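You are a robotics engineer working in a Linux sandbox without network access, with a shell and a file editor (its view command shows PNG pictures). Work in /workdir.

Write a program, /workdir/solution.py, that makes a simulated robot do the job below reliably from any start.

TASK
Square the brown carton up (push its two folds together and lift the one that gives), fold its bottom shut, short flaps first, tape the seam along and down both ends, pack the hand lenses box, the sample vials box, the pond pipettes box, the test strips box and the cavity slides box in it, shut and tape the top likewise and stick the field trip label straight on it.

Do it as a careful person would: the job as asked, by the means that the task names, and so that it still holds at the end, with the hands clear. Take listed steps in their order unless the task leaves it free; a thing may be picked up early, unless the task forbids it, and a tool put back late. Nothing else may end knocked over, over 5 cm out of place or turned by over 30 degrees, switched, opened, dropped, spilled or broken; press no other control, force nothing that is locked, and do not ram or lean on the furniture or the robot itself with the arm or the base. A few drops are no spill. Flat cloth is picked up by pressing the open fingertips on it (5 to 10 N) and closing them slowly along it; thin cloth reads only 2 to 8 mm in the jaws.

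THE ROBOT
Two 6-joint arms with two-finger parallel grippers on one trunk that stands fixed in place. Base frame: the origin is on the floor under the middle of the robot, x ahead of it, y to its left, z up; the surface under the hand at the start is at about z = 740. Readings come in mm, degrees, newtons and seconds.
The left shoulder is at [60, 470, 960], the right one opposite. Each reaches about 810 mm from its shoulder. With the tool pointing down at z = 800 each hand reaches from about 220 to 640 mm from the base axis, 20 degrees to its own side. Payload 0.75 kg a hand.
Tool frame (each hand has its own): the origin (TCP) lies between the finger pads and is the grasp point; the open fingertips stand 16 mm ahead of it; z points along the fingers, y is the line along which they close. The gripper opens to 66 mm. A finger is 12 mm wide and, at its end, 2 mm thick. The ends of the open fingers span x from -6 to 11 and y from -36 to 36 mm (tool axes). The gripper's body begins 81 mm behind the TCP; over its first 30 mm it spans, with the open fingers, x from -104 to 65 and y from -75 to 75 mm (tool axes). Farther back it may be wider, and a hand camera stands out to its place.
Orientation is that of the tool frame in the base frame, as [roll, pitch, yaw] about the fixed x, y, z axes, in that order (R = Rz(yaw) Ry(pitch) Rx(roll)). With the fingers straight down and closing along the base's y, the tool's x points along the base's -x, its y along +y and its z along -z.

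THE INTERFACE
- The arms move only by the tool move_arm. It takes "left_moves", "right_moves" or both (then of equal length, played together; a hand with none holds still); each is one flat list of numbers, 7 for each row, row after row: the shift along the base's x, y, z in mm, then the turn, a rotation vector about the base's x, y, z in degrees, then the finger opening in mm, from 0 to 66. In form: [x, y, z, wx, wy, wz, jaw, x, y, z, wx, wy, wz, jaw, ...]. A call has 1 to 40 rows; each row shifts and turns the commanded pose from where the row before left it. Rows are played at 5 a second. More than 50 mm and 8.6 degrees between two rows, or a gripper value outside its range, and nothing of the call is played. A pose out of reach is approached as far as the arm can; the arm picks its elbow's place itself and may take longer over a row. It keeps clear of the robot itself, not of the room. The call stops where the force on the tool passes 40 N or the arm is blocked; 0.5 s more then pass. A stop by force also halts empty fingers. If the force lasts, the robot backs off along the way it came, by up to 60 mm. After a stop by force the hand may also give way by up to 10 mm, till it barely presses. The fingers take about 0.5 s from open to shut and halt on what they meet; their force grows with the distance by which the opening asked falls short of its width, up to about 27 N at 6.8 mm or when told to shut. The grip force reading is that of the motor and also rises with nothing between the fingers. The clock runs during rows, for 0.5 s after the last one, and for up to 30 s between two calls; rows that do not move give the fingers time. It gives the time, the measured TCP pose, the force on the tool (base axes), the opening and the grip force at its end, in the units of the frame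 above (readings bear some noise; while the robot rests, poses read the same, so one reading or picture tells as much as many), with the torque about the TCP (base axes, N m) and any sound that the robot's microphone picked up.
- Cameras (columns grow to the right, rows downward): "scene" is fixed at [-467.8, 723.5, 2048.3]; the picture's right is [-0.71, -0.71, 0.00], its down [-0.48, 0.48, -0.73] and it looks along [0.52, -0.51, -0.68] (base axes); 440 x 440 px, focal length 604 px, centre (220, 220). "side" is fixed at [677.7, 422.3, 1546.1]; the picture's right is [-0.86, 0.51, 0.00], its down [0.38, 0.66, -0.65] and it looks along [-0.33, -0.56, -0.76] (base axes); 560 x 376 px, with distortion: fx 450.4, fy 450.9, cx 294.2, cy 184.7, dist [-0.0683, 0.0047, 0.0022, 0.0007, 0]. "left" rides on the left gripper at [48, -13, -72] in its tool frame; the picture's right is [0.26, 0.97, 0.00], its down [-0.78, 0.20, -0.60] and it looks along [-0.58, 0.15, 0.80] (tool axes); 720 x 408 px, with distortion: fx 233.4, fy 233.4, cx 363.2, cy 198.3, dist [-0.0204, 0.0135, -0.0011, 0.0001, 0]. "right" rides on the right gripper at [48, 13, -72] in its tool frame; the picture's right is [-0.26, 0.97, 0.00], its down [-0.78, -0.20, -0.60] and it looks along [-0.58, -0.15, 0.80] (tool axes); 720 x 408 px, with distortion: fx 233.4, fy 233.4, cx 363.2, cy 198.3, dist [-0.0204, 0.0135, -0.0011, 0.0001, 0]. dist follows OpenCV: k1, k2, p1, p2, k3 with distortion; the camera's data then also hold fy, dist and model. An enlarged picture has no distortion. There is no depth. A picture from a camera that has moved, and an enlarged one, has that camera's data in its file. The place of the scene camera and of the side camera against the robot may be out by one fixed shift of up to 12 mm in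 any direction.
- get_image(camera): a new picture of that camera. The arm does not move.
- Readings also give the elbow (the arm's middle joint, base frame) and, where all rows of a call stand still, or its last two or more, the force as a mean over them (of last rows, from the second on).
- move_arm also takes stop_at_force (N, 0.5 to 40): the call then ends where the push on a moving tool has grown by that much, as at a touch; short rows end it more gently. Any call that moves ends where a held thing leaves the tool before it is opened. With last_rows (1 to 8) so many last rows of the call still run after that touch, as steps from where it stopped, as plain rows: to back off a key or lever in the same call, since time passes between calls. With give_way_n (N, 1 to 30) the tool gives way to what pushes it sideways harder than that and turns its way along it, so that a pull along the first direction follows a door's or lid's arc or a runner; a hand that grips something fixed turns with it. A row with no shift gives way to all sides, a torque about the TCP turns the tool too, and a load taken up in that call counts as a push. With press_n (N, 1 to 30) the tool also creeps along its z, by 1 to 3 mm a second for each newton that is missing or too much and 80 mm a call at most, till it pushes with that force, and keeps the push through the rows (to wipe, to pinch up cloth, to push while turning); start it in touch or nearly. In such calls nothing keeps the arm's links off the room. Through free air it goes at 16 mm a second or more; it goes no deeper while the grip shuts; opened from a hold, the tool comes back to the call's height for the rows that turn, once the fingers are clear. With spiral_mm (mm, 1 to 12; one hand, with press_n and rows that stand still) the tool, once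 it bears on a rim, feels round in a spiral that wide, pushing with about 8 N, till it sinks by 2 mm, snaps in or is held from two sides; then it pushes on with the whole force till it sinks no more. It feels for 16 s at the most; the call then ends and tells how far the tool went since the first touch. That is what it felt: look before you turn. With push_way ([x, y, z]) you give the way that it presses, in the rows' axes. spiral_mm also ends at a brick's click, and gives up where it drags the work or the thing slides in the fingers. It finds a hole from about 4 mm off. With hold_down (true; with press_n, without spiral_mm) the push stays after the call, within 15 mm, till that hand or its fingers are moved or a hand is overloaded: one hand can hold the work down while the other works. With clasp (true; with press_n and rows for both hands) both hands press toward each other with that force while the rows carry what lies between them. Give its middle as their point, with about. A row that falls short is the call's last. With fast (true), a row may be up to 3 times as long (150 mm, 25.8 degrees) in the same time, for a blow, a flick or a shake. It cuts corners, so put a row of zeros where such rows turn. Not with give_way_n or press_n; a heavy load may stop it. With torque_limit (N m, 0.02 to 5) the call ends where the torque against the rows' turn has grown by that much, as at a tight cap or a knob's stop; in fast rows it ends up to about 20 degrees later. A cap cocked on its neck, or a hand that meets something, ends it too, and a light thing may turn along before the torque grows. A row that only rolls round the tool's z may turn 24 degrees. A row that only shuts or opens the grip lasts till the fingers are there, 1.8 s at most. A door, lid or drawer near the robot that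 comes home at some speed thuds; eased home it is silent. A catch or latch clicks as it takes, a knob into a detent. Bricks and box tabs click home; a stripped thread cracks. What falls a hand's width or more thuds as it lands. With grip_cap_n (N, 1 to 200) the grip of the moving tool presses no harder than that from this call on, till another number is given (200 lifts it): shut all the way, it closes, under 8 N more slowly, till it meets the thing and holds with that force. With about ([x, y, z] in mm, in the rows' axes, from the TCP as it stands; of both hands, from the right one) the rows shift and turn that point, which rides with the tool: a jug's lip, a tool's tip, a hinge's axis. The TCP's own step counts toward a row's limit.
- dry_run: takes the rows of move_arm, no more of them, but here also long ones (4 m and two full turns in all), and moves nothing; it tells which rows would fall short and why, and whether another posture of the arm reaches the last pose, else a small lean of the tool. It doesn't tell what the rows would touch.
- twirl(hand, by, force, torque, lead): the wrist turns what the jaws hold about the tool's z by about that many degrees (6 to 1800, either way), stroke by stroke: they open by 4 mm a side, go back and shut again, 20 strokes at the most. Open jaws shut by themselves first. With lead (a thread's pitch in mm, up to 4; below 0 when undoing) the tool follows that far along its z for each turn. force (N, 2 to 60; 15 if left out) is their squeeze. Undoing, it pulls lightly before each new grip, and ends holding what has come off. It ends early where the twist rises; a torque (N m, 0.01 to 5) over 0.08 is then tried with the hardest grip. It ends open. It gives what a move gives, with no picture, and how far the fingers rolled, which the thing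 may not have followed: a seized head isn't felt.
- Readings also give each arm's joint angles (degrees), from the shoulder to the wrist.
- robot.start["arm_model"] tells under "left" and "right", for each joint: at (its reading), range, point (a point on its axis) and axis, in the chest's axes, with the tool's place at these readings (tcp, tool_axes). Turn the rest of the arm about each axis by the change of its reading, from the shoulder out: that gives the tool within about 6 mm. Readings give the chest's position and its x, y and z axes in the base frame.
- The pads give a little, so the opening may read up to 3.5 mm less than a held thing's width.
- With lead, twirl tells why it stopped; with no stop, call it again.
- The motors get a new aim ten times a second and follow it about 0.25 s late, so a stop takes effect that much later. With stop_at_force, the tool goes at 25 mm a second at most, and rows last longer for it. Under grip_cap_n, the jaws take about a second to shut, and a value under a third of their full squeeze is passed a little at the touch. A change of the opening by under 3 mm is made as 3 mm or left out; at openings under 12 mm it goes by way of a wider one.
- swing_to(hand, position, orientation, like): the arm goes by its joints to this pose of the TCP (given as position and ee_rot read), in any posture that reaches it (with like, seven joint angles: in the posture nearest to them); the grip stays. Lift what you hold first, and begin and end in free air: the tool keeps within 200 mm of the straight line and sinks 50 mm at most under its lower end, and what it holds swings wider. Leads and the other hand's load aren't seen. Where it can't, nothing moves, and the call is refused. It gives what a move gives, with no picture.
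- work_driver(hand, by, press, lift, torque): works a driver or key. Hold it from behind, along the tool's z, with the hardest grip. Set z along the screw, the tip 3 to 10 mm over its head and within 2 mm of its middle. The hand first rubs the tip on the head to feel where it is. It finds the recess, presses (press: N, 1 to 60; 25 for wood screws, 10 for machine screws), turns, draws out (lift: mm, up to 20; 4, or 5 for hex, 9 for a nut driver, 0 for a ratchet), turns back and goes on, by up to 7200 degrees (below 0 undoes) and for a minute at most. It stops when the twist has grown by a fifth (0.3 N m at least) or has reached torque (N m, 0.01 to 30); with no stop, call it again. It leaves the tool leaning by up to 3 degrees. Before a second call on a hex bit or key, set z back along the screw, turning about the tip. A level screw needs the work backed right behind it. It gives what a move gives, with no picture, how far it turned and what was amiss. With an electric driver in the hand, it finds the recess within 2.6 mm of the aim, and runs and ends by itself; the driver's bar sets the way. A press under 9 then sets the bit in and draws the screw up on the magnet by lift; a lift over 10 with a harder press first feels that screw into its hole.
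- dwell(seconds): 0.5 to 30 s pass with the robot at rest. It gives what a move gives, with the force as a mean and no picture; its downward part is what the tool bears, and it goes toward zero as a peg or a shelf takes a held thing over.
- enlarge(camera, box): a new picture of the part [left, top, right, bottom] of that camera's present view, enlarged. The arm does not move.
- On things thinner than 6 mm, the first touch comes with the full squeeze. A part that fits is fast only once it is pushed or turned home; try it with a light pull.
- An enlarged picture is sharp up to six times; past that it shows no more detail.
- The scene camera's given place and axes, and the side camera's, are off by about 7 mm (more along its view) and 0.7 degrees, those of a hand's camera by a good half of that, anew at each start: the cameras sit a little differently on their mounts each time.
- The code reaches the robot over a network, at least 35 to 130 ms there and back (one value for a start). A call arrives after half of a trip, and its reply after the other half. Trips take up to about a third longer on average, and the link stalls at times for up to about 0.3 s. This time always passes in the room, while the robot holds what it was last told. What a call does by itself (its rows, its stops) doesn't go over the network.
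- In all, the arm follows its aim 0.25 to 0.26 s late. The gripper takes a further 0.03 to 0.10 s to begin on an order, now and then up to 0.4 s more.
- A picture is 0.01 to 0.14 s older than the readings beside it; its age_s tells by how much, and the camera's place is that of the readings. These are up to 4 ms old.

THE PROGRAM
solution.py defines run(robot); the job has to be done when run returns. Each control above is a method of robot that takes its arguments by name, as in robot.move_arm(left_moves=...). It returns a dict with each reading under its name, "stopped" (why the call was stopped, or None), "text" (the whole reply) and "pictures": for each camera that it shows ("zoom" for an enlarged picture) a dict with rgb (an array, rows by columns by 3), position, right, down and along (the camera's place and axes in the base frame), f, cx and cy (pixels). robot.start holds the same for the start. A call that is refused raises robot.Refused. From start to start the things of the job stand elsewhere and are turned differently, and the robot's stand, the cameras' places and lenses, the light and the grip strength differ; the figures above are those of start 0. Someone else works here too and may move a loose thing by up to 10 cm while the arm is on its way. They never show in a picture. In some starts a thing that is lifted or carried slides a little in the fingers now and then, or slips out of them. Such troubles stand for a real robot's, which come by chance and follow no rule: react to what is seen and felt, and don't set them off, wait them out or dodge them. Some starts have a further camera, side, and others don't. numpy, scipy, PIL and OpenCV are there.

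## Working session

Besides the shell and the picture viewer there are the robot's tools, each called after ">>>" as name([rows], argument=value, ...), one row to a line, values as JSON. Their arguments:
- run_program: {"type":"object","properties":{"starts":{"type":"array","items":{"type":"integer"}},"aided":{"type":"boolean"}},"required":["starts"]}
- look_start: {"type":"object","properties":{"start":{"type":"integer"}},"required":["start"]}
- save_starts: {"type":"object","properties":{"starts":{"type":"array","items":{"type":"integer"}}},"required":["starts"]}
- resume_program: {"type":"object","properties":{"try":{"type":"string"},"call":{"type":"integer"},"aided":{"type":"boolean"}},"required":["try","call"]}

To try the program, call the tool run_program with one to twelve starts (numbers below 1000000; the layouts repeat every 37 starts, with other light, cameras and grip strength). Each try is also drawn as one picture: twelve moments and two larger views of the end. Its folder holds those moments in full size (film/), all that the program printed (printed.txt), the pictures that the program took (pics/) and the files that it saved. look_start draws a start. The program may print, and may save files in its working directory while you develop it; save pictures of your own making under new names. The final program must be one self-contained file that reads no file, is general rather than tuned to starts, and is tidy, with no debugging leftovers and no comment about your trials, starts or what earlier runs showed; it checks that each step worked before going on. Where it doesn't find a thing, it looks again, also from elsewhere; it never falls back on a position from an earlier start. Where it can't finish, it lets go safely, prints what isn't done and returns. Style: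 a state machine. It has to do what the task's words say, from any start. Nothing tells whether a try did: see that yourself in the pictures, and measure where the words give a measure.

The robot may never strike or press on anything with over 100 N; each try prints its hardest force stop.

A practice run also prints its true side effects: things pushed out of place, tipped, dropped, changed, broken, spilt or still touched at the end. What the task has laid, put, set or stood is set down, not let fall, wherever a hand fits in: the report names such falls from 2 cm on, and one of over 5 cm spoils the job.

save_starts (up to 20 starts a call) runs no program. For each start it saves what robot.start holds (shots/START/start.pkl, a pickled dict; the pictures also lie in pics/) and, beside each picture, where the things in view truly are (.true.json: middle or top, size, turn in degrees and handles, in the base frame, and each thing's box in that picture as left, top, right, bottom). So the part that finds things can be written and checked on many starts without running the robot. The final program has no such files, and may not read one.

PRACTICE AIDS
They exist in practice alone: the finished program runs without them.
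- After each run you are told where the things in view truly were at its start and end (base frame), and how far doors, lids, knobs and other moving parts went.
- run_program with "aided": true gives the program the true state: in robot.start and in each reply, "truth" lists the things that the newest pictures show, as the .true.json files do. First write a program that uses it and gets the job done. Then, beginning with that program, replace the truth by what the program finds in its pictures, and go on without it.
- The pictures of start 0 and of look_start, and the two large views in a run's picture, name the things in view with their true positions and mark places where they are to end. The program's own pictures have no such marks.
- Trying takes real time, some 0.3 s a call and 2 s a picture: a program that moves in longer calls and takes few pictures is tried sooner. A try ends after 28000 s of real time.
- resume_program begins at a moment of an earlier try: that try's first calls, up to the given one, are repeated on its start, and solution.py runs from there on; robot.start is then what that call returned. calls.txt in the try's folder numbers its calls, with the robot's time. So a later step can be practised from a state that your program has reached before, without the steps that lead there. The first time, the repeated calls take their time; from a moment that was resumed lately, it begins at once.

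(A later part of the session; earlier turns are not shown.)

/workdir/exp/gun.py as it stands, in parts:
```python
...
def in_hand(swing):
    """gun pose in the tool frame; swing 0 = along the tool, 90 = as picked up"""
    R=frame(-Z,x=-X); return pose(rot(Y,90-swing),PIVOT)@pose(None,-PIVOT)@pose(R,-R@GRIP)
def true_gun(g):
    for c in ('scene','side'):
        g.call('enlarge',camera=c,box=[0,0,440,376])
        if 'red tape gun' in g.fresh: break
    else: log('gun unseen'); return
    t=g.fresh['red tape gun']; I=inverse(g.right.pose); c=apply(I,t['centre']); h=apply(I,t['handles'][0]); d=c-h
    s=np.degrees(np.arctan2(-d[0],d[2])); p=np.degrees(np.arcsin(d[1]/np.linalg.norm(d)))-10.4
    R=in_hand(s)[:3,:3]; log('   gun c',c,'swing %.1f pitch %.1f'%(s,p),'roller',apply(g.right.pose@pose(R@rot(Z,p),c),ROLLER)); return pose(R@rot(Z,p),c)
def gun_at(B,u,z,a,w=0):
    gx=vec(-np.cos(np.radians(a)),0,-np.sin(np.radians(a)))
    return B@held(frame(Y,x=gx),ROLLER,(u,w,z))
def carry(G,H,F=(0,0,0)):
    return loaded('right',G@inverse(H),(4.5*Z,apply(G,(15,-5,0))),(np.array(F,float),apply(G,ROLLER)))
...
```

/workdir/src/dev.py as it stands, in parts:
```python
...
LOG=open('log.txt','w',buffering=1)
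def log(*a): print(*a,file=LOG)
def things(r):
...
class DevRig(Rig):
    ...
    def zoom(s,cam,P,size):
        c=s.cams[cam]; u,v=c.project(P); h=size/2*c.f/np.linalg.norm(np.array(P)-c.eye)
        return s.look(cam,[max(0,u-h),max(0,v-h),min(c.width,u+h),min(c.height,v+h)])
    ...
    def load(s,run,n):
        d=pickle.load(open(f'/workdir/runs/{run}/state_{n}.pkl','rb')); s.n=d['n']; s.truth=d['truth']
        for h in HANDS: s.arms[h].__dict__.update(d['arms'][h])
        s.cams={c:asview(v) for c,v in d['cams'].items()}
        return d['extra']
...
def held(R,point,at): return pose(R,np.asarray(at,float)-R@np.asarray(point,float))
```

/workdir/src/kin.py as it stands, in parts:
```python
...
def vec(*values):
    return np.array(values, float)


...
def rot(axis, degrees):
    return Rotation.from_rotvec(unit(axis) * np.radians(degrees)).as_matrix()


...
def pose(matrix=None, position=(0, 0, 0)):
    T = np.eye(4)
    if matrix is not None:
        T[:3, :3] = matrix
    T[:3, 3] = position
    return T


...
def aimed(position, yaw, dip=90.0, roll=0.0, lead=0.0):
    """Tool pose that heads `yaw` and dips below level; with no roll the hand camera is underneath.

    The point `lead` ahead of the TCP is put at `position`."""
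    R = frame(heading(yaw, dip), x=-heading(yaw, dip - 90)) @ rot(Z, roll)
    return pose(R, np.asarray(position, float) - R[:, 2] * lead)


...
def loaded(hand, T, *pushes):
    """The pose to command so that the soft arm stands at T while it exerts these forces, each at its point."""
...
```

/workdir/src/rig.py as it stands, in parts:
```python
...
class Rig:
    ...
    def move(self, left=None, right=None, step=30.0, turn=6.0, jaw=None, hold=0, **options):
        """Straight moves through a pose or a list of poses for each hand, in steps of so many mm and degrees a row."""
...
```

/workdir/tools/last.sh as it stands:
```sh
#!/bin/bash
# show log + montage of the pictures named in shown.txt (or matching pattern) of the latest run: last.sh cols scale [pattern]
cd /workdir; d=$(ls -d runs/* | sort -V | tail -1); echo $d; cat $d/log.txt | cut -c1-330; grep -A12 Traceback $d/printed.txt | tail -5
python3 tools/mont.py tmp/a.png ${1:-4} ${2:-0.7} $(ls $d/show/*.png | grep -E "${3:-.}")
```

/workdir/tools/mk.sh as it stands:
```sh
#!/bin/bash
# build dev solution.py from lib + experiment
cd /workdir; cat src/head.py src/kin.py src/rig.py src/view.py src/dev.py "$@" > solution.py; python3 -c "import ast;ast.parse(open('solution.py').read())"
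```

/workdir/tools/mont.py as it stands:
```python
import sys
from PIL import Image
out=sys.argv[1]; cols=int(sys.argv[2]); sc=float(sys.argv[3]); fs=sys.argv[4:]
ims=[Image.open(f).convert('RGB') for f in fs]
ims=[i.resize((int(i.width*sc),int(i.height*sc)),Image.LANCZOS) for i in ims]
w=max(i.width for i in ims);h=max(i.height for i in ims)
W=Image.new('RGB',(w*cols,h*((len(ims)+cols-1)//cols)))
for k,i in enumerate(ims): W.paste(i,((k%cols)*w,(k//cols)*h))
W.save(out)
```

>>> resume_program(try="048_start8", call=154, aided=true)

```text
start 8: the program ran to its end; ended at 237 s after 20 calls; force stops 0; side effects: pond box back bottom is still touched; pond gun is still touched; pond box front bottom is still touched; picture: runs/053_start8/film.png
truly, at the start (base frame, mm): brown carton middle [390.0, -133.0, 743.0], turned -90.0 degrees; hand lenses box middle [283.0, 62.0, 756.0], turned -134.0 degrees; brown carton inside top [350.0, -133.0, 815.0], turned -90.0 degrees; sample vials box middle [438.0, 75.0, 757.0], turned 179.0 degrees; pond pipettes box middle [421.0, 240.0, 754.0], turned -88.0 degrees; test strips box middle [286.0, 250.0, 753.0], turned -109.0 degrees; cavity slides box middle [590.0, 115.0, 751.0], turned 120.0 degrees; field trip label middle [598.0, -108.0, 815.0], turned -90.0 degrees; brown carton back wall middle [390.0, -273.0, 752.0], turned to 178.0 degrees (shut 90.0, open 0.0); brown carton back top flap middle [471.0, -273.0, 752.0], turned to 0.0 degrees (shut 90.0, open 0.0); brown carton front top flap middle [471.0, -133.0, 743.0], turned to 0.0 degrees (shut 90.0, open 0.0); brown carton left wall middle [390.0, -98.0, 750.0], turned to 2.0 degrees (shut 90.0, open 0.0); brown carton back bottom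 flap middle [309.0, -273.0, 752.0], turned to 0.0 degrees (shut 90.0, open 0.0); brown carton left top flap middle [467.0, -98.0, 750.0], turned to 0.0 degrees (shut 90.0, open 0.0); brown carton front bottom flap middle [309.0, -133.0, 743.0], turned to 0.0 degrees (shut 90.0, open 0.0); brown carton left bottom flap middle [313.0, -98.0, 750.0], turned to 0.0 degrees (shut 90.0, open 0.0)
truly, at the end (base frame, mm): brown carton middle [267.0, -140.0, 858.0], turned -84.0 degrees; hand lenses box middle [283.0, 62.0, 756.0], turned -134.0 degrees; brown carton inside top [338.0, -133.0, 898.0], turned -84.0 degrees; sample vials box middle [438.0, 75.0, 757.0], turned 179.0 degrees; pond pipettes box middle [421.0, 240.0, 754.0], turned -88.0 degrees; test strips box middle [286.0, 250.0, 753.0], turned -109.0 degrees; cavity slides box middle [590.0, 115.0, 751.0], turned 120.0 degrees; field trip label middle [598.0, -108.0, 815.0], turned -90.0 degrees; brown carton back bottom flap middle [375.0, -136.0, 903.0], turned to 90.3 degrees (shut 90.0, open 0.0); brown carton front bottom flap middle [303.0, -137.0, 905.0], turned to 88.0 degrees (shut 90.0, open 0.0); brown carton left bottom flap middle [330.0, -66.0, 900.0], turned to 90.0 degrees (shut 90.0, open 0.0); brown carton right bottom flap middle [347.0, -207.0, 900.0], turned to 90.0 degrees (shut 90.0, open 0.0); brown carton back wall middle [411.0, -133.0, 858.0], turned to 92.6 degrees (shut 90.0, open 0.0); brown carton left wall middle [329.0, -30.0, 858.0], turned to 87.4 degrees (shut 90.0, open 0.0); brown carton right wall middle [349.0, -243.0, 858.0], turned to 87.4 degrees (shut 90.0, open 0.0); red tape gun middle [340.0, -21.0, 1075.0], turned 93.0 degrees
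truly, parts that move: brown carton back wall turns from 90 (shut) to 0 (open) degrees: 178 at the start, 92.6 to 178 on the way, 92.6 at the end; brown carton back top flap turns from 90 (shut) to 0 (open) degrees: 0 at the start, 0 to 0 on the way, 0 at the end; brown carton front top flap turns from 90 (shut) to 0 (open) degrees: 0 at the start, 0 to 0 on the way, 0 at the end; brown carton left wall turns from 90 (shut) to 0 (open) degrees: 2 at the start, 2 to 87.4 on the way, 87.4 at the end; brown carton back bottom flap turns from 90 (shut) to 0 (open) degrees: 0 at the start, 0 to 90.3 on the way, 90.3 at the end; brown carton left top flap turns from 90 (shut) to 0 (open) degrees: 0 at the start, 0 to 0 on the way, 0 at the end; brown carton front bottom flap turns from 90 (shut) to 0 (open) degrees: 0 at the start, 0 to 88.2 on the way, 88 at the end; brown carton left bottom flap turns from 90 (shut) to 0 (open) degrees: 0 at the start, 0 to 90 on the way, 90 at the end
```

```bash
cd /workdir; tools/last.sh 3 0.95
```

```text
runs/053_start8
155 t224 r p[ 329.7  -14.5 1114.8] e[ 1.1 -0.8 -8.4] F[-4. -9. -8.] w21.6 
   gun c [  6.7  17.8 119.1] swing -8.8 pitch 0.1 roller [338.8  12.8 853.1]
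157 t226 r p[ 325.   -41.5 1111.6] e[ -4.3   6.9 -11.2] F[10. 20.  4.] w22.1 
   gun c [  4.3  24.  119. ] swing -7.5 pitch 3.4 roller [336.3   2.7 851.3]
159 t228 r p[ 324.5  -51.2 1117.7] e[-4.9  7.2 -9.9] F[10. 19.  4.] w22.4 
   gun c [  4.5  27.9 117.2] swing -7.4 pitch 5.3 roller [335.3   2.4 860.1]
161 t229 r p[ 323.2  -58.6 1123.4] e[-6.4  7.8 -9.1] F[10. 19.  3.] w22.7 
   gun c [  5.2  29.9 116.6] swing -8.1 pitch 6.3 roller [331.5   0.9 867.1]
163 t230 r p[ 320.7  -65.6 1129. ] e[-8.9  8.8 -8.3] F[ 4. 13. -4.] w22.7 
   gun c [  5.1  30.5 116.5] swing -7.8 pitch 6.6 roller [328.7  -3.8 873.2]
165 t231 r p[ 320.5  -71.8 1133.6] e[-9.3 10.7 -8.7] F[ 9. 20.  3.] w22.7  heard=rip
   gun c [  5.3  30.6 116.1] swing -8.1 pitch 6.9 roller [326.7  -8.9 878.2]
167 t232 r p[ 320.8  -79.2 1138.9] e[-9.  11.2 -8.3] F[ 9. 19.  3.] w22.7 
   gun c [  4.8  31.  115.7] swing -7.6 pitch 6.8 roller [329.2 -15.9 884.2]
169 t234 r p[ 327.5  -75.4 1159.8] e[-2.   3.4 -7.4] F[ -8.  -8. -13.] w22.7  heard=rip
   gun c [  4.9  30.5 115.8] swing -7.7 pitch 6.7 roller [338.8 -16.1 904.1]
172 t236 r p[ 331.7  -79.1 1181.5] e[  2.6   1.3 -11. ] F[ 9. 11.  3.] w21.6 
   gun c [  6.5  18.2 120.1] swing -8.2 pitch 0.1 roller [339.8 -20.5 924.1]
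```

View /workdir/tmp/a.png

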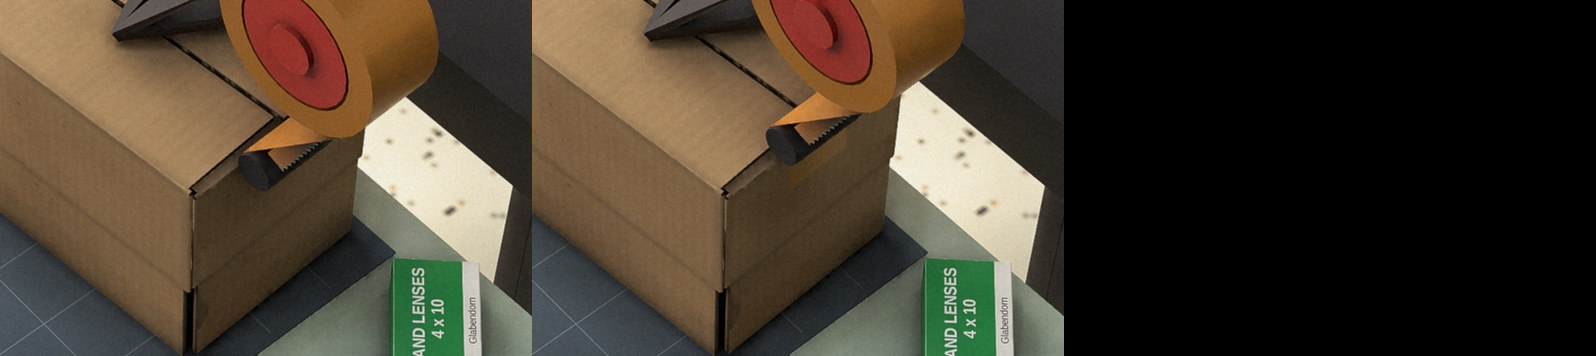

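```bash
cd /workdir
cat > exp/e37.py <<'E'
def run(robot):
    g=DevRig(robot); H=g.load('048_start8',154)['H']; B=pose(rot(Z,-89),(343,-122,0)); g.quiet=True
    H=pose(in_hand(-8.3)[:3,:3]@rot(Z,-1),(6,15.5,120))
    def flat(z,u=20,w=12,F=0):
        T=B@held(aimed((0,0,0),75,27,180)[:3,:3],(0,0,15.5),(u,w,906+z)); return loaded('left',T,(-Z*F,T[:3,3]))
    def go(u,z,a=45,F=(0,0,0),**k):
        g.move(right=carry(gun_at(B,u,z,a),H,F),**{'step':6,'hold':1,**k}); log(u,z,end=''); true_gun(g)
    go(-140,940,60,step=20); go(-95,932,step=20)
    for k,z in enumerate((923,920,917,914,911,908)):
        go(-90+5*k,z); g.zoom('side',vec(343,-50,915),120)
    g.move(left=[flat(15),flat(15,5,-48),flat(0,5,-48,12)],step=15,hold=1)
    for u,z in ((-50,912),(-30,912),(-28,915),(-8,915),(-6,918),(14,918),(16,921),(36,921),(38,930),(66,930),(68,906),(95,906)): go(u,z)
    g.zoom('side',vec(343,-120,905),260)
E
tools/mk.sh exp/gun.py exp/e37.py
```

```text
(no output)
```

>>> resume_program(try="048_start8", call=154, aided=true)

```text
start 8: the program crashed; ended at 222 s after 1 calls; force stops 0; side effects: pond box back bottom is still touched; pond gun is still touched; pond box front bottom is still touched; picture: runs/054_start8/film.png
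truly, at the start (base frame, mm): brown carton middle [390.0, -133.0, 743.0], turned -90.0 degrees; hand lenses box middle [283.0, 62.0, 756.0], turned -134.0 degrees; brown carton inside top [350.0, -133.0, 815.0], turned -90.0 degrees; sample vials box middle [438.0, 75.0, 757.0], turned 179.0 degrees; pond pipettes box middle [421.0, 240.0, 754.0], turned -88.0 degrees; test strips box middle [286.0, 250.0, 753.0], turned -109.0 degrees; cavity slides box middle [590.0, 115.0, 751.0], turned 120.0 degrees; field trip label middle [598.0, -108.0, 815.0], turned -90.0 degrees; brown carton back wall middle [390.0, -273.0, 752.0], turned to 178.0 degrees (shut 90.0, open 0.0); brown carton back top flap middle [471.0, -273.0, 752.0], turned to 0.0 degrees (shut 90.0, open 0.0); brown carton front top flap middle [471.0, -133.0, 743.0], turned to 0.0 degrees (shut 90.0, open 0.0); brown carton left wall middle [390.0, -98.0, 750.0], turned to 2.0 degrees (shut 90.0, open 0.0); brown carton back bottom flap middle [309.0, -273.0, 752.0], turned to 0.0 degrees (shut 90.0, open 0.0); brown carton left top flap middle [467.0, -98.0, 750.0], turned to 0.0 degrees (shut 90.0, open 0.0); brown carton front bottom flap middle [309.0, -133.0, 743.0], turned to 0.0 degrees (shut 90.0, open 0.0); brown carton left bottom flap middle [313.0, -98.0, 750.0], turned to 0.0 degrees (shut 90.0, open 0.0)
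truly, at the end (base frame, mm): brown carton middle [270.0, -120.0, 858.0], turned -89.0 degrees; hand lenses box middle [283.0, 62.0, 756.0], turned -134.0 degrees; brown carton inside top [342.0, -119.0, 898.0], turned -89.0 degrees; sample vials box middle [438.0, 75.0, 757.0], turned 179.0 degrees; pond pipettes box middle [421.0, 240.0, 754.0], turned -88.0 degrees; test strips box middle [286.0, 250.0, 753.0], turned -109.0 degrees; cavity slides box middle [590.0, 115.0, 751.0], turned 120.0 degrees; field trip label middle [598.0, -108.0, 815.0], turned -90.0 degrees; brown carton back bottom flap middle [378.0, -125.0, 903.0], turned to 90.3 degrees (shut 90.0, open 0.0); brown carton front bottom flap middle [306.0, -120.0, 905.0], turned to 88.2 degrees (shut 90.0, open 0.0); brown carton right bottom flap middle [345.0, -193.0, 900.0], turned to 90.0 degrees (shut 90.0, open 0.0); brown carton left bottom flap middle [339.0, -51.0, 900.0], turned to 90.0 degrees (shut 90.0, open 0.0); brown carton back wall middle [414.0, -124.0, 858.0], turned to 92.8 degrees (shut 90.0, open 0.0); brown carton right wall middle [344.0, -229.0, 858.0], turned to 87.2 degrees (shut 90.0, open 0.0); brown carton left wall middle [340.0, -15.0, 858.0], turned to 87.2 degrees (shut 90.0, open 0.0); red tape gun middle [340.0, -10.0, 1085.0], turned 92.0 degrees
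truly, parts that move: brown carton back wall turns from 90 (shut) to 0 (open) degrees: 178 at the start, 92.8 to 178 on the way, 92.8 at the end; brown carton back top flap turns from 90 (shut) to 0 (open) degrees: 0 at the start, 0 to 0 on the way, 0 at the end; brown carton front top flap turns from 90 (shut) to 0 (open) degrees: 0 at the start, 0 to 0 on the way, 0 at the end; brown carton left wall turns from 90 (shut) to 0 (open) degrees: 2 at the start, 2 to 87.2 on the way, 87.2 at the end; brown carton back bottom flap turns from 90 (shut) to 0 (open) degrees: 0 at the start, 0 to 90.3 on the way, 90.3 at the end; brown carton left top flap turns from 90 (shut) to 0 (open) degrees: 0 at the start, 0 to 0 on the way, 0 at the end; brown carton front bottom flap turns from 90 (shut) to 0 (open) degrees: 0 at the start, 0 to 88.2 on the way, 88.2 at the end; brown carton left bottom flap turns from 90 (shut) to 0 (open) degrees: 0 at the start, 0 to 90 on the way, 90 at the end
Traceback (most recent call last):
  File "solution.py", line 548, in run
    go(-140,940,60,step=20); go(-95,932,step=20)
    ~~^^^^^^^^^^^^^^^^^^^^^
  File "solution.py", line 547, in go
    g.move(right=carry(gun_at(B,u,z,a),H,F),**{'step':6,'hold':1,**k}); log(u,z,end=''); true_gun(g)
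                                                                        ~~~^^^^^^^^^^^^
TypeError: log() got an unexpected keyword argument 'end'
```

```bash
cd /workdir; tools/last.sh 4 0.65
```

```text
runs/054_start8
    ~~^^^^^^^^^^^^^^^^^^^^^
  File "solution.py", line 547, in go
    g.move(right=carry(gun_at(B,u,z,a),H,F),**{'step':6,'hold':1,**k}); log(u,z,end=''); true_gun(g)
                                                                        ~~~^^^^^^^^^^^^
TypeError: log() got an unexpected keyword argument 'end'ls: cannot access 'runs/054_start8/show/*.png': No such file or directory
Traceback (most recent call last):
  File "/workdir/tools/mont.py", line 6, in <module>
    w=max(i.width for i in ims);h=max(i.height for i in ims)
ValueError: max() iterable argument is empty
```

View /workdir/tmp/a.png

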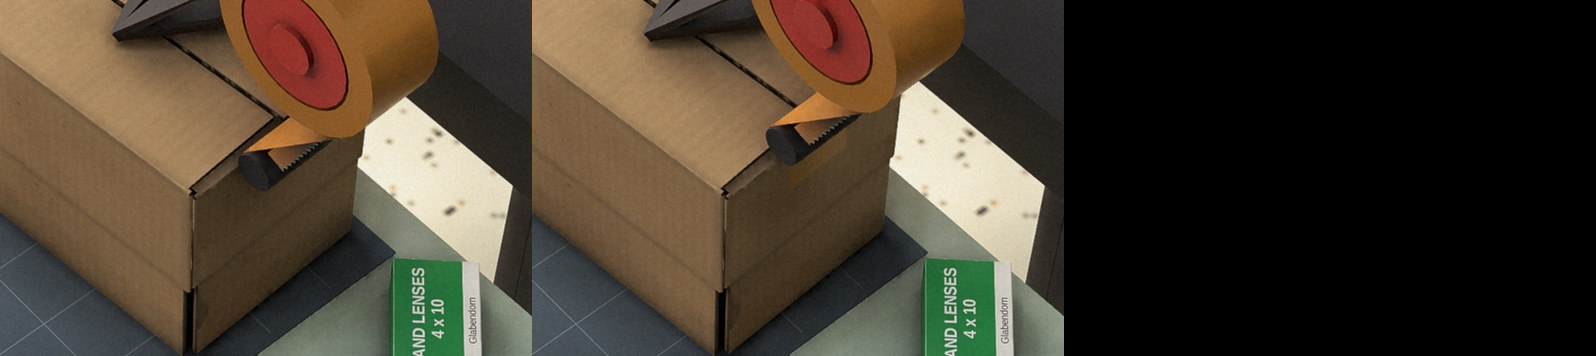

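```bash
cd /workdir; sed -i "s/def log(\*a): print(\*a,file=LOG)/def log(*a,**k): print(*a,file=LOG,**k)/" src/dev.py; tools/mk.sh exp/gun.py exp/e37.py
```

```text
(no output)
```

>>> resume_program(try="048_start8", call=154, aided=true)

```text
start 8: the program ran to its end; ended at 253 s after 48 calls; force stops 0; side effects: pond box front bottom is still touched; pond gun is still touched; picture: runs/055_start8/film.png
truly, at the start (base frame, mm): brown carton middle [390.0, -133.0, 743.0], turned -90.0 degrees; hand lenses box middle [283.0, 62.0, 756.0], turned -134.0 degrees; brown carton inside top [350.0, -133.0, 815.0], turned -90.0 degrees; sample vials box middle [438.0, 75.0, 757.0], turned 179.0 degrees; pond pipettes box middle [421.0, 240.0, 754.0], turned -88.0 degrees; test strips box middle [286.0, 250.0, 753.0], turned -109.0 degrees; cavity slides box middle [590.0, 115.0, 751.0], turned 120.0 degrees; field trip label middle [598.0, -108.0, 815.0], turned -90.0 degrees; brown carton back wall middle [390.0, -273.0, 752.0], turned to 178.0 degrees (shut 90.0, open 0.0); brown carton back top flap middle [471.0, -273.0, 752.0], turned to 0.0 degrees (shut 90.0, open 0.0); brown carton front top flap middle [471.0, -133.0, 743.0], turned to 0.0 degrees (shut 90.0, open 0.0); brown carton left wall middle [390.0, -98.0, 750.0], turned to 2.0 degrees (shut 90.0, open 0.0); brown carton back bottom flap middle [309.0, -273.0, 752.0], turned to 0.0 degrees (shut 90.0, open 0.0); brown carton left top flap middle [467.0, -98.0, 750.0], turned to 0.0 degrees (shut 90.0, open 0.0); brown carton front bottom flap middle [309.0, -133.0, 743.0], turned to 0.0 degrees (shut 90.0, open 0.0); brown carton left bottom flap middle [313.0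, -98.0, 750.0], turned to 0.0 degrees (shut 90.0, open 0.0)
truly, at the end (base frame, mm): brown carton middle [273.0, -120.0, 858.0], turned -89.0 degrees; hand lenses box middle [283.0, 62.0, 756.0], turned -134.0 degrees; brown carton inside top [344.0, -119.0, 898.0], turned -89.0 degrees; sample vials box middle [438.0, 75.0, 757.0], turned 179.0 degrees; pond pipettes box middle [421.0, 240.0, 754.0], turned -88.0 degrees; test strips box middle [286.0, 250.0, 753.0], turned -109.0 degrees; cavity slides box middle [590.0, 115.0, 751.0], turned 120.0 degrees; field trip label middle [598.0, -108.0, 815.0], turned -90.0 degrees; brown carton front bottom flap middle [308.0, -120.0, 904.0], turned to 90.0 degrees (shut 90.0, open 0.0); brown carton left bottom flap middle [341.0, -51.0, 900.0], turned to 89.7 degrees (shut 90.0, open 0.0); brown carton right bottom flap middle [347.0, -193.0, 900.0], turned to 89.7 degrees (shut 90.0, open 0.0); brown carton back bottom flap middle [381.0, -125.0, 904.0], turned to 89.6 degrees (shut 90.0, open 0.0); brown carton right wall middle [347.0, -229.0, 858.0], turned to 87.2 degrees (shut 90.0, open 0.0); brown carton left wall middle [342.0, -15.0, 858.0], turned to 87.2 degrees (shut 90.0, open 0.0); brown carton front top flap middle [273.0, -120.0, 777.0], turned to 1.3 degrees (shut 90.0, open 0.0); red tape gun middle [345.0, -275.0, 1049.0], turned 91.0 degrees
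truly, parts that move: brown carton back wall turns from 90 (shut) to 0 (open) degrees: 178 at the start, 92.8 to 178 on the way, 92.8 at the end; brown carton back top flap turns from 90 (shut) to 0 (open) degrees: 0 at the start, 0 to 0 on the way, 0 at the end; brown carton front top flap turns from 90 (shut) to 0 (open) degrees: 0 at the start, 0 to 3 on the way, 1.3 at the end; brown carton left wall turns from 90 (shut) to 0 (open) degrees: 2 at the start, 2 to 87.2 on the way, 87.2 at the end; brown carton back bottom flap turns from 90 (shut) to 0 (open) degrees: 0 at the start, 0 to 90.3 on the way, 89.6 at the end; brown carton left top flap turns from 90 (shut) to 0 (open) degrees: 0 at the start, 0 to 0 on the way, 0 at the end; brown carton front bottom flap turns from 90 (shut) to 0 (open) degrees: 0 at the start, 0 to 90 on the way, 90 at the end; brown carton left bottom flap turns from 90 (shut) to 0 (open) degrees: 0 at the start, 0 to 90 on the way, 89.7 at the end
```

```bash
cd /workdir; tools/last.sh 4 0.65 | sed 's/gun c .* pitch/ pitch/' | cut -c1-110
```

```text
runs/055_start8
-140 940    pitch -0.5 roller [338.6  17.7 935.7]
-95 932    pitch -0.6 roller [344.  -25.7 931. ]
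-90 923    pitch -0.8 roller [341.7 -31.  921.8]
-85 920    pitch -0.5 roller [341.5 -34.9 919.4]
-80 917    pitch -0.9 roller [341.5 -39.9 918.4]
-75 914    pitch -0.8 roller [342.9 -42.7 919. ]
-70 911    pitch -0.7 roller [340.3 -45.9 918.4]
-65 908    pitch -0.9 roller [342.7 -49.9 917.4]
177 t234 l p[ 281.6 -125.   914.1] e[ 2.1 -5.5 25.5] F[ 0.  8. 18.] w0.0  heard=rip
-50 912    pitch -0.5 roller [339.3 -64.9 918.4]
-30 912    pitch -0.4 roller [340.6 -85.9 918.4]
-28 915    pitch -0.6 roller [339.3 -89.7 920. ]
-8 915    pitch -0.7 roller [ 344.1 -110.1  919.8]
-6 918    pitch -1.1 roller [ 342.  -112.9  921.4]
14 918    pitch -1.1 roller [ 343.1 -131.9  921.4]
16 921    pitch -0.3 roller [ 340.8 -130.9  926.4]
192 t246 r p[ 333.8 -317.9 1131.5] e[-0.1 -0.4 -2.8] F[ 6.  2. -0.] w21.6  heard=snap
36 921    pitch -0.5 roller [ 344.3 -152.7  927. ]
38 930    pitch -1.2 roller [ 343.2 -156.9  932.4]
66 930    pitch -0.5 roller [ 341.9 -183.7  934. ]
198 t251 r p[ 334.8 -349.8 1118.3] e[ 0.  -0.3 -0.6] F[ 3. -1.  3.] w21.6  heard=rip
68 906    pitch -0.1 roller [ 342.8 -179.9  916.4]
200 t253 r p[ 336.6 -375.6 1116. ] e[ 1.2  0.9 -2.6] F[-5.  3. -4.] w21.6  heard=rip
95 906    pitch 0.1 roller [ 344.4 -203.8  916. ]
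```

View /workdir/tmp/a.png

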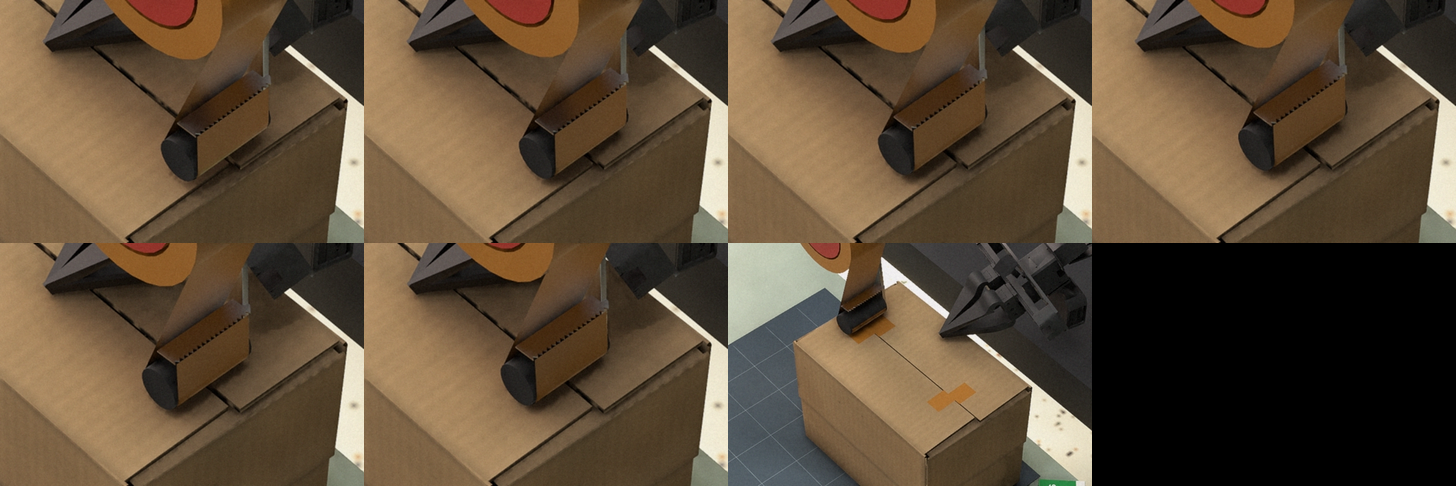

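```bash
cd /workdir; ls; ls src exp tools; wc -l src/*.py exp/*.py
```

```text
exp
pics
runs
shots
solution.py
src
start0
tmp
tools
exp:
cal.py
clasp.py
e1.py
e10.py
e11.py
e12.py
e13.py
e14.py
e15.py
e16.py
e17.py
e18.py
e19.py
e2.py
e20.py
e21.py
e22.py
e23.py
e24.py
e25.py
e26.py
e27.py
e28.py
e29.py
e3.py
e30.py
e31.py
e32.py
e33.py
e34.py
e35.py
e36.py
e37.py
e4.py
e5.py
e6.py
e7.py
e8.py
e9.py
gun.py
survey.py

src:
dev.py
dev_motion.py
head.py
kin.py
rig.py
view.py

tools:
calba.py
caldirect.py
calfit.py
calmodel.py
last.sh
lay.py
lib.py
mk.sh
mont.py
orth.py
plan.py
summ.py
   56 src/dev.py
  107 src/dev_motion.py
    3 src/head.py
  157 src/kin.py
  171 src/rig.py
  131 src/view.py
   21 exp/cal.py
    4 exp/clasp.py
   17 exp/e1.py
   17 exp/e10.py
   13 exp/e11.py
   19 exp/e12.py
   15 exp/e13.py
    7 exp/e14.py
   22 exp/e15.py
   25 exp/e16.py
   12 exp/e17.py
   19 exp/e18.py
   19 exp/e19.py
   11 exp/e2.py
   17 exp/e20.py
   11 exp/e21.py
   12 exp/e22.py
   12 exp/e23.py
   16 exp/e24.py
   15 exp/e25.py
   16 exp/e26.py
   14 exp/e27.py
   20 exp/e28.py
   22 exp/e29.py
   20 exp/e3.py
    9 exp/e30.py
   18 exp/e31.py
   18 exp/e32.py
   20 exp/e33.py
   12 exp/e34.py
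   13 exp/e35.py
    9 exp/e36.py
   13 exp/e37.py
   11 exp/e4.py
   22 exp/e5.py
    8 exp/e6.py
   15 exp/e7.py
   15 exp/e8.py
   18 exp/e9.py
   22 exp/gun.py
    9 exp/survey.py
 1253 total
```

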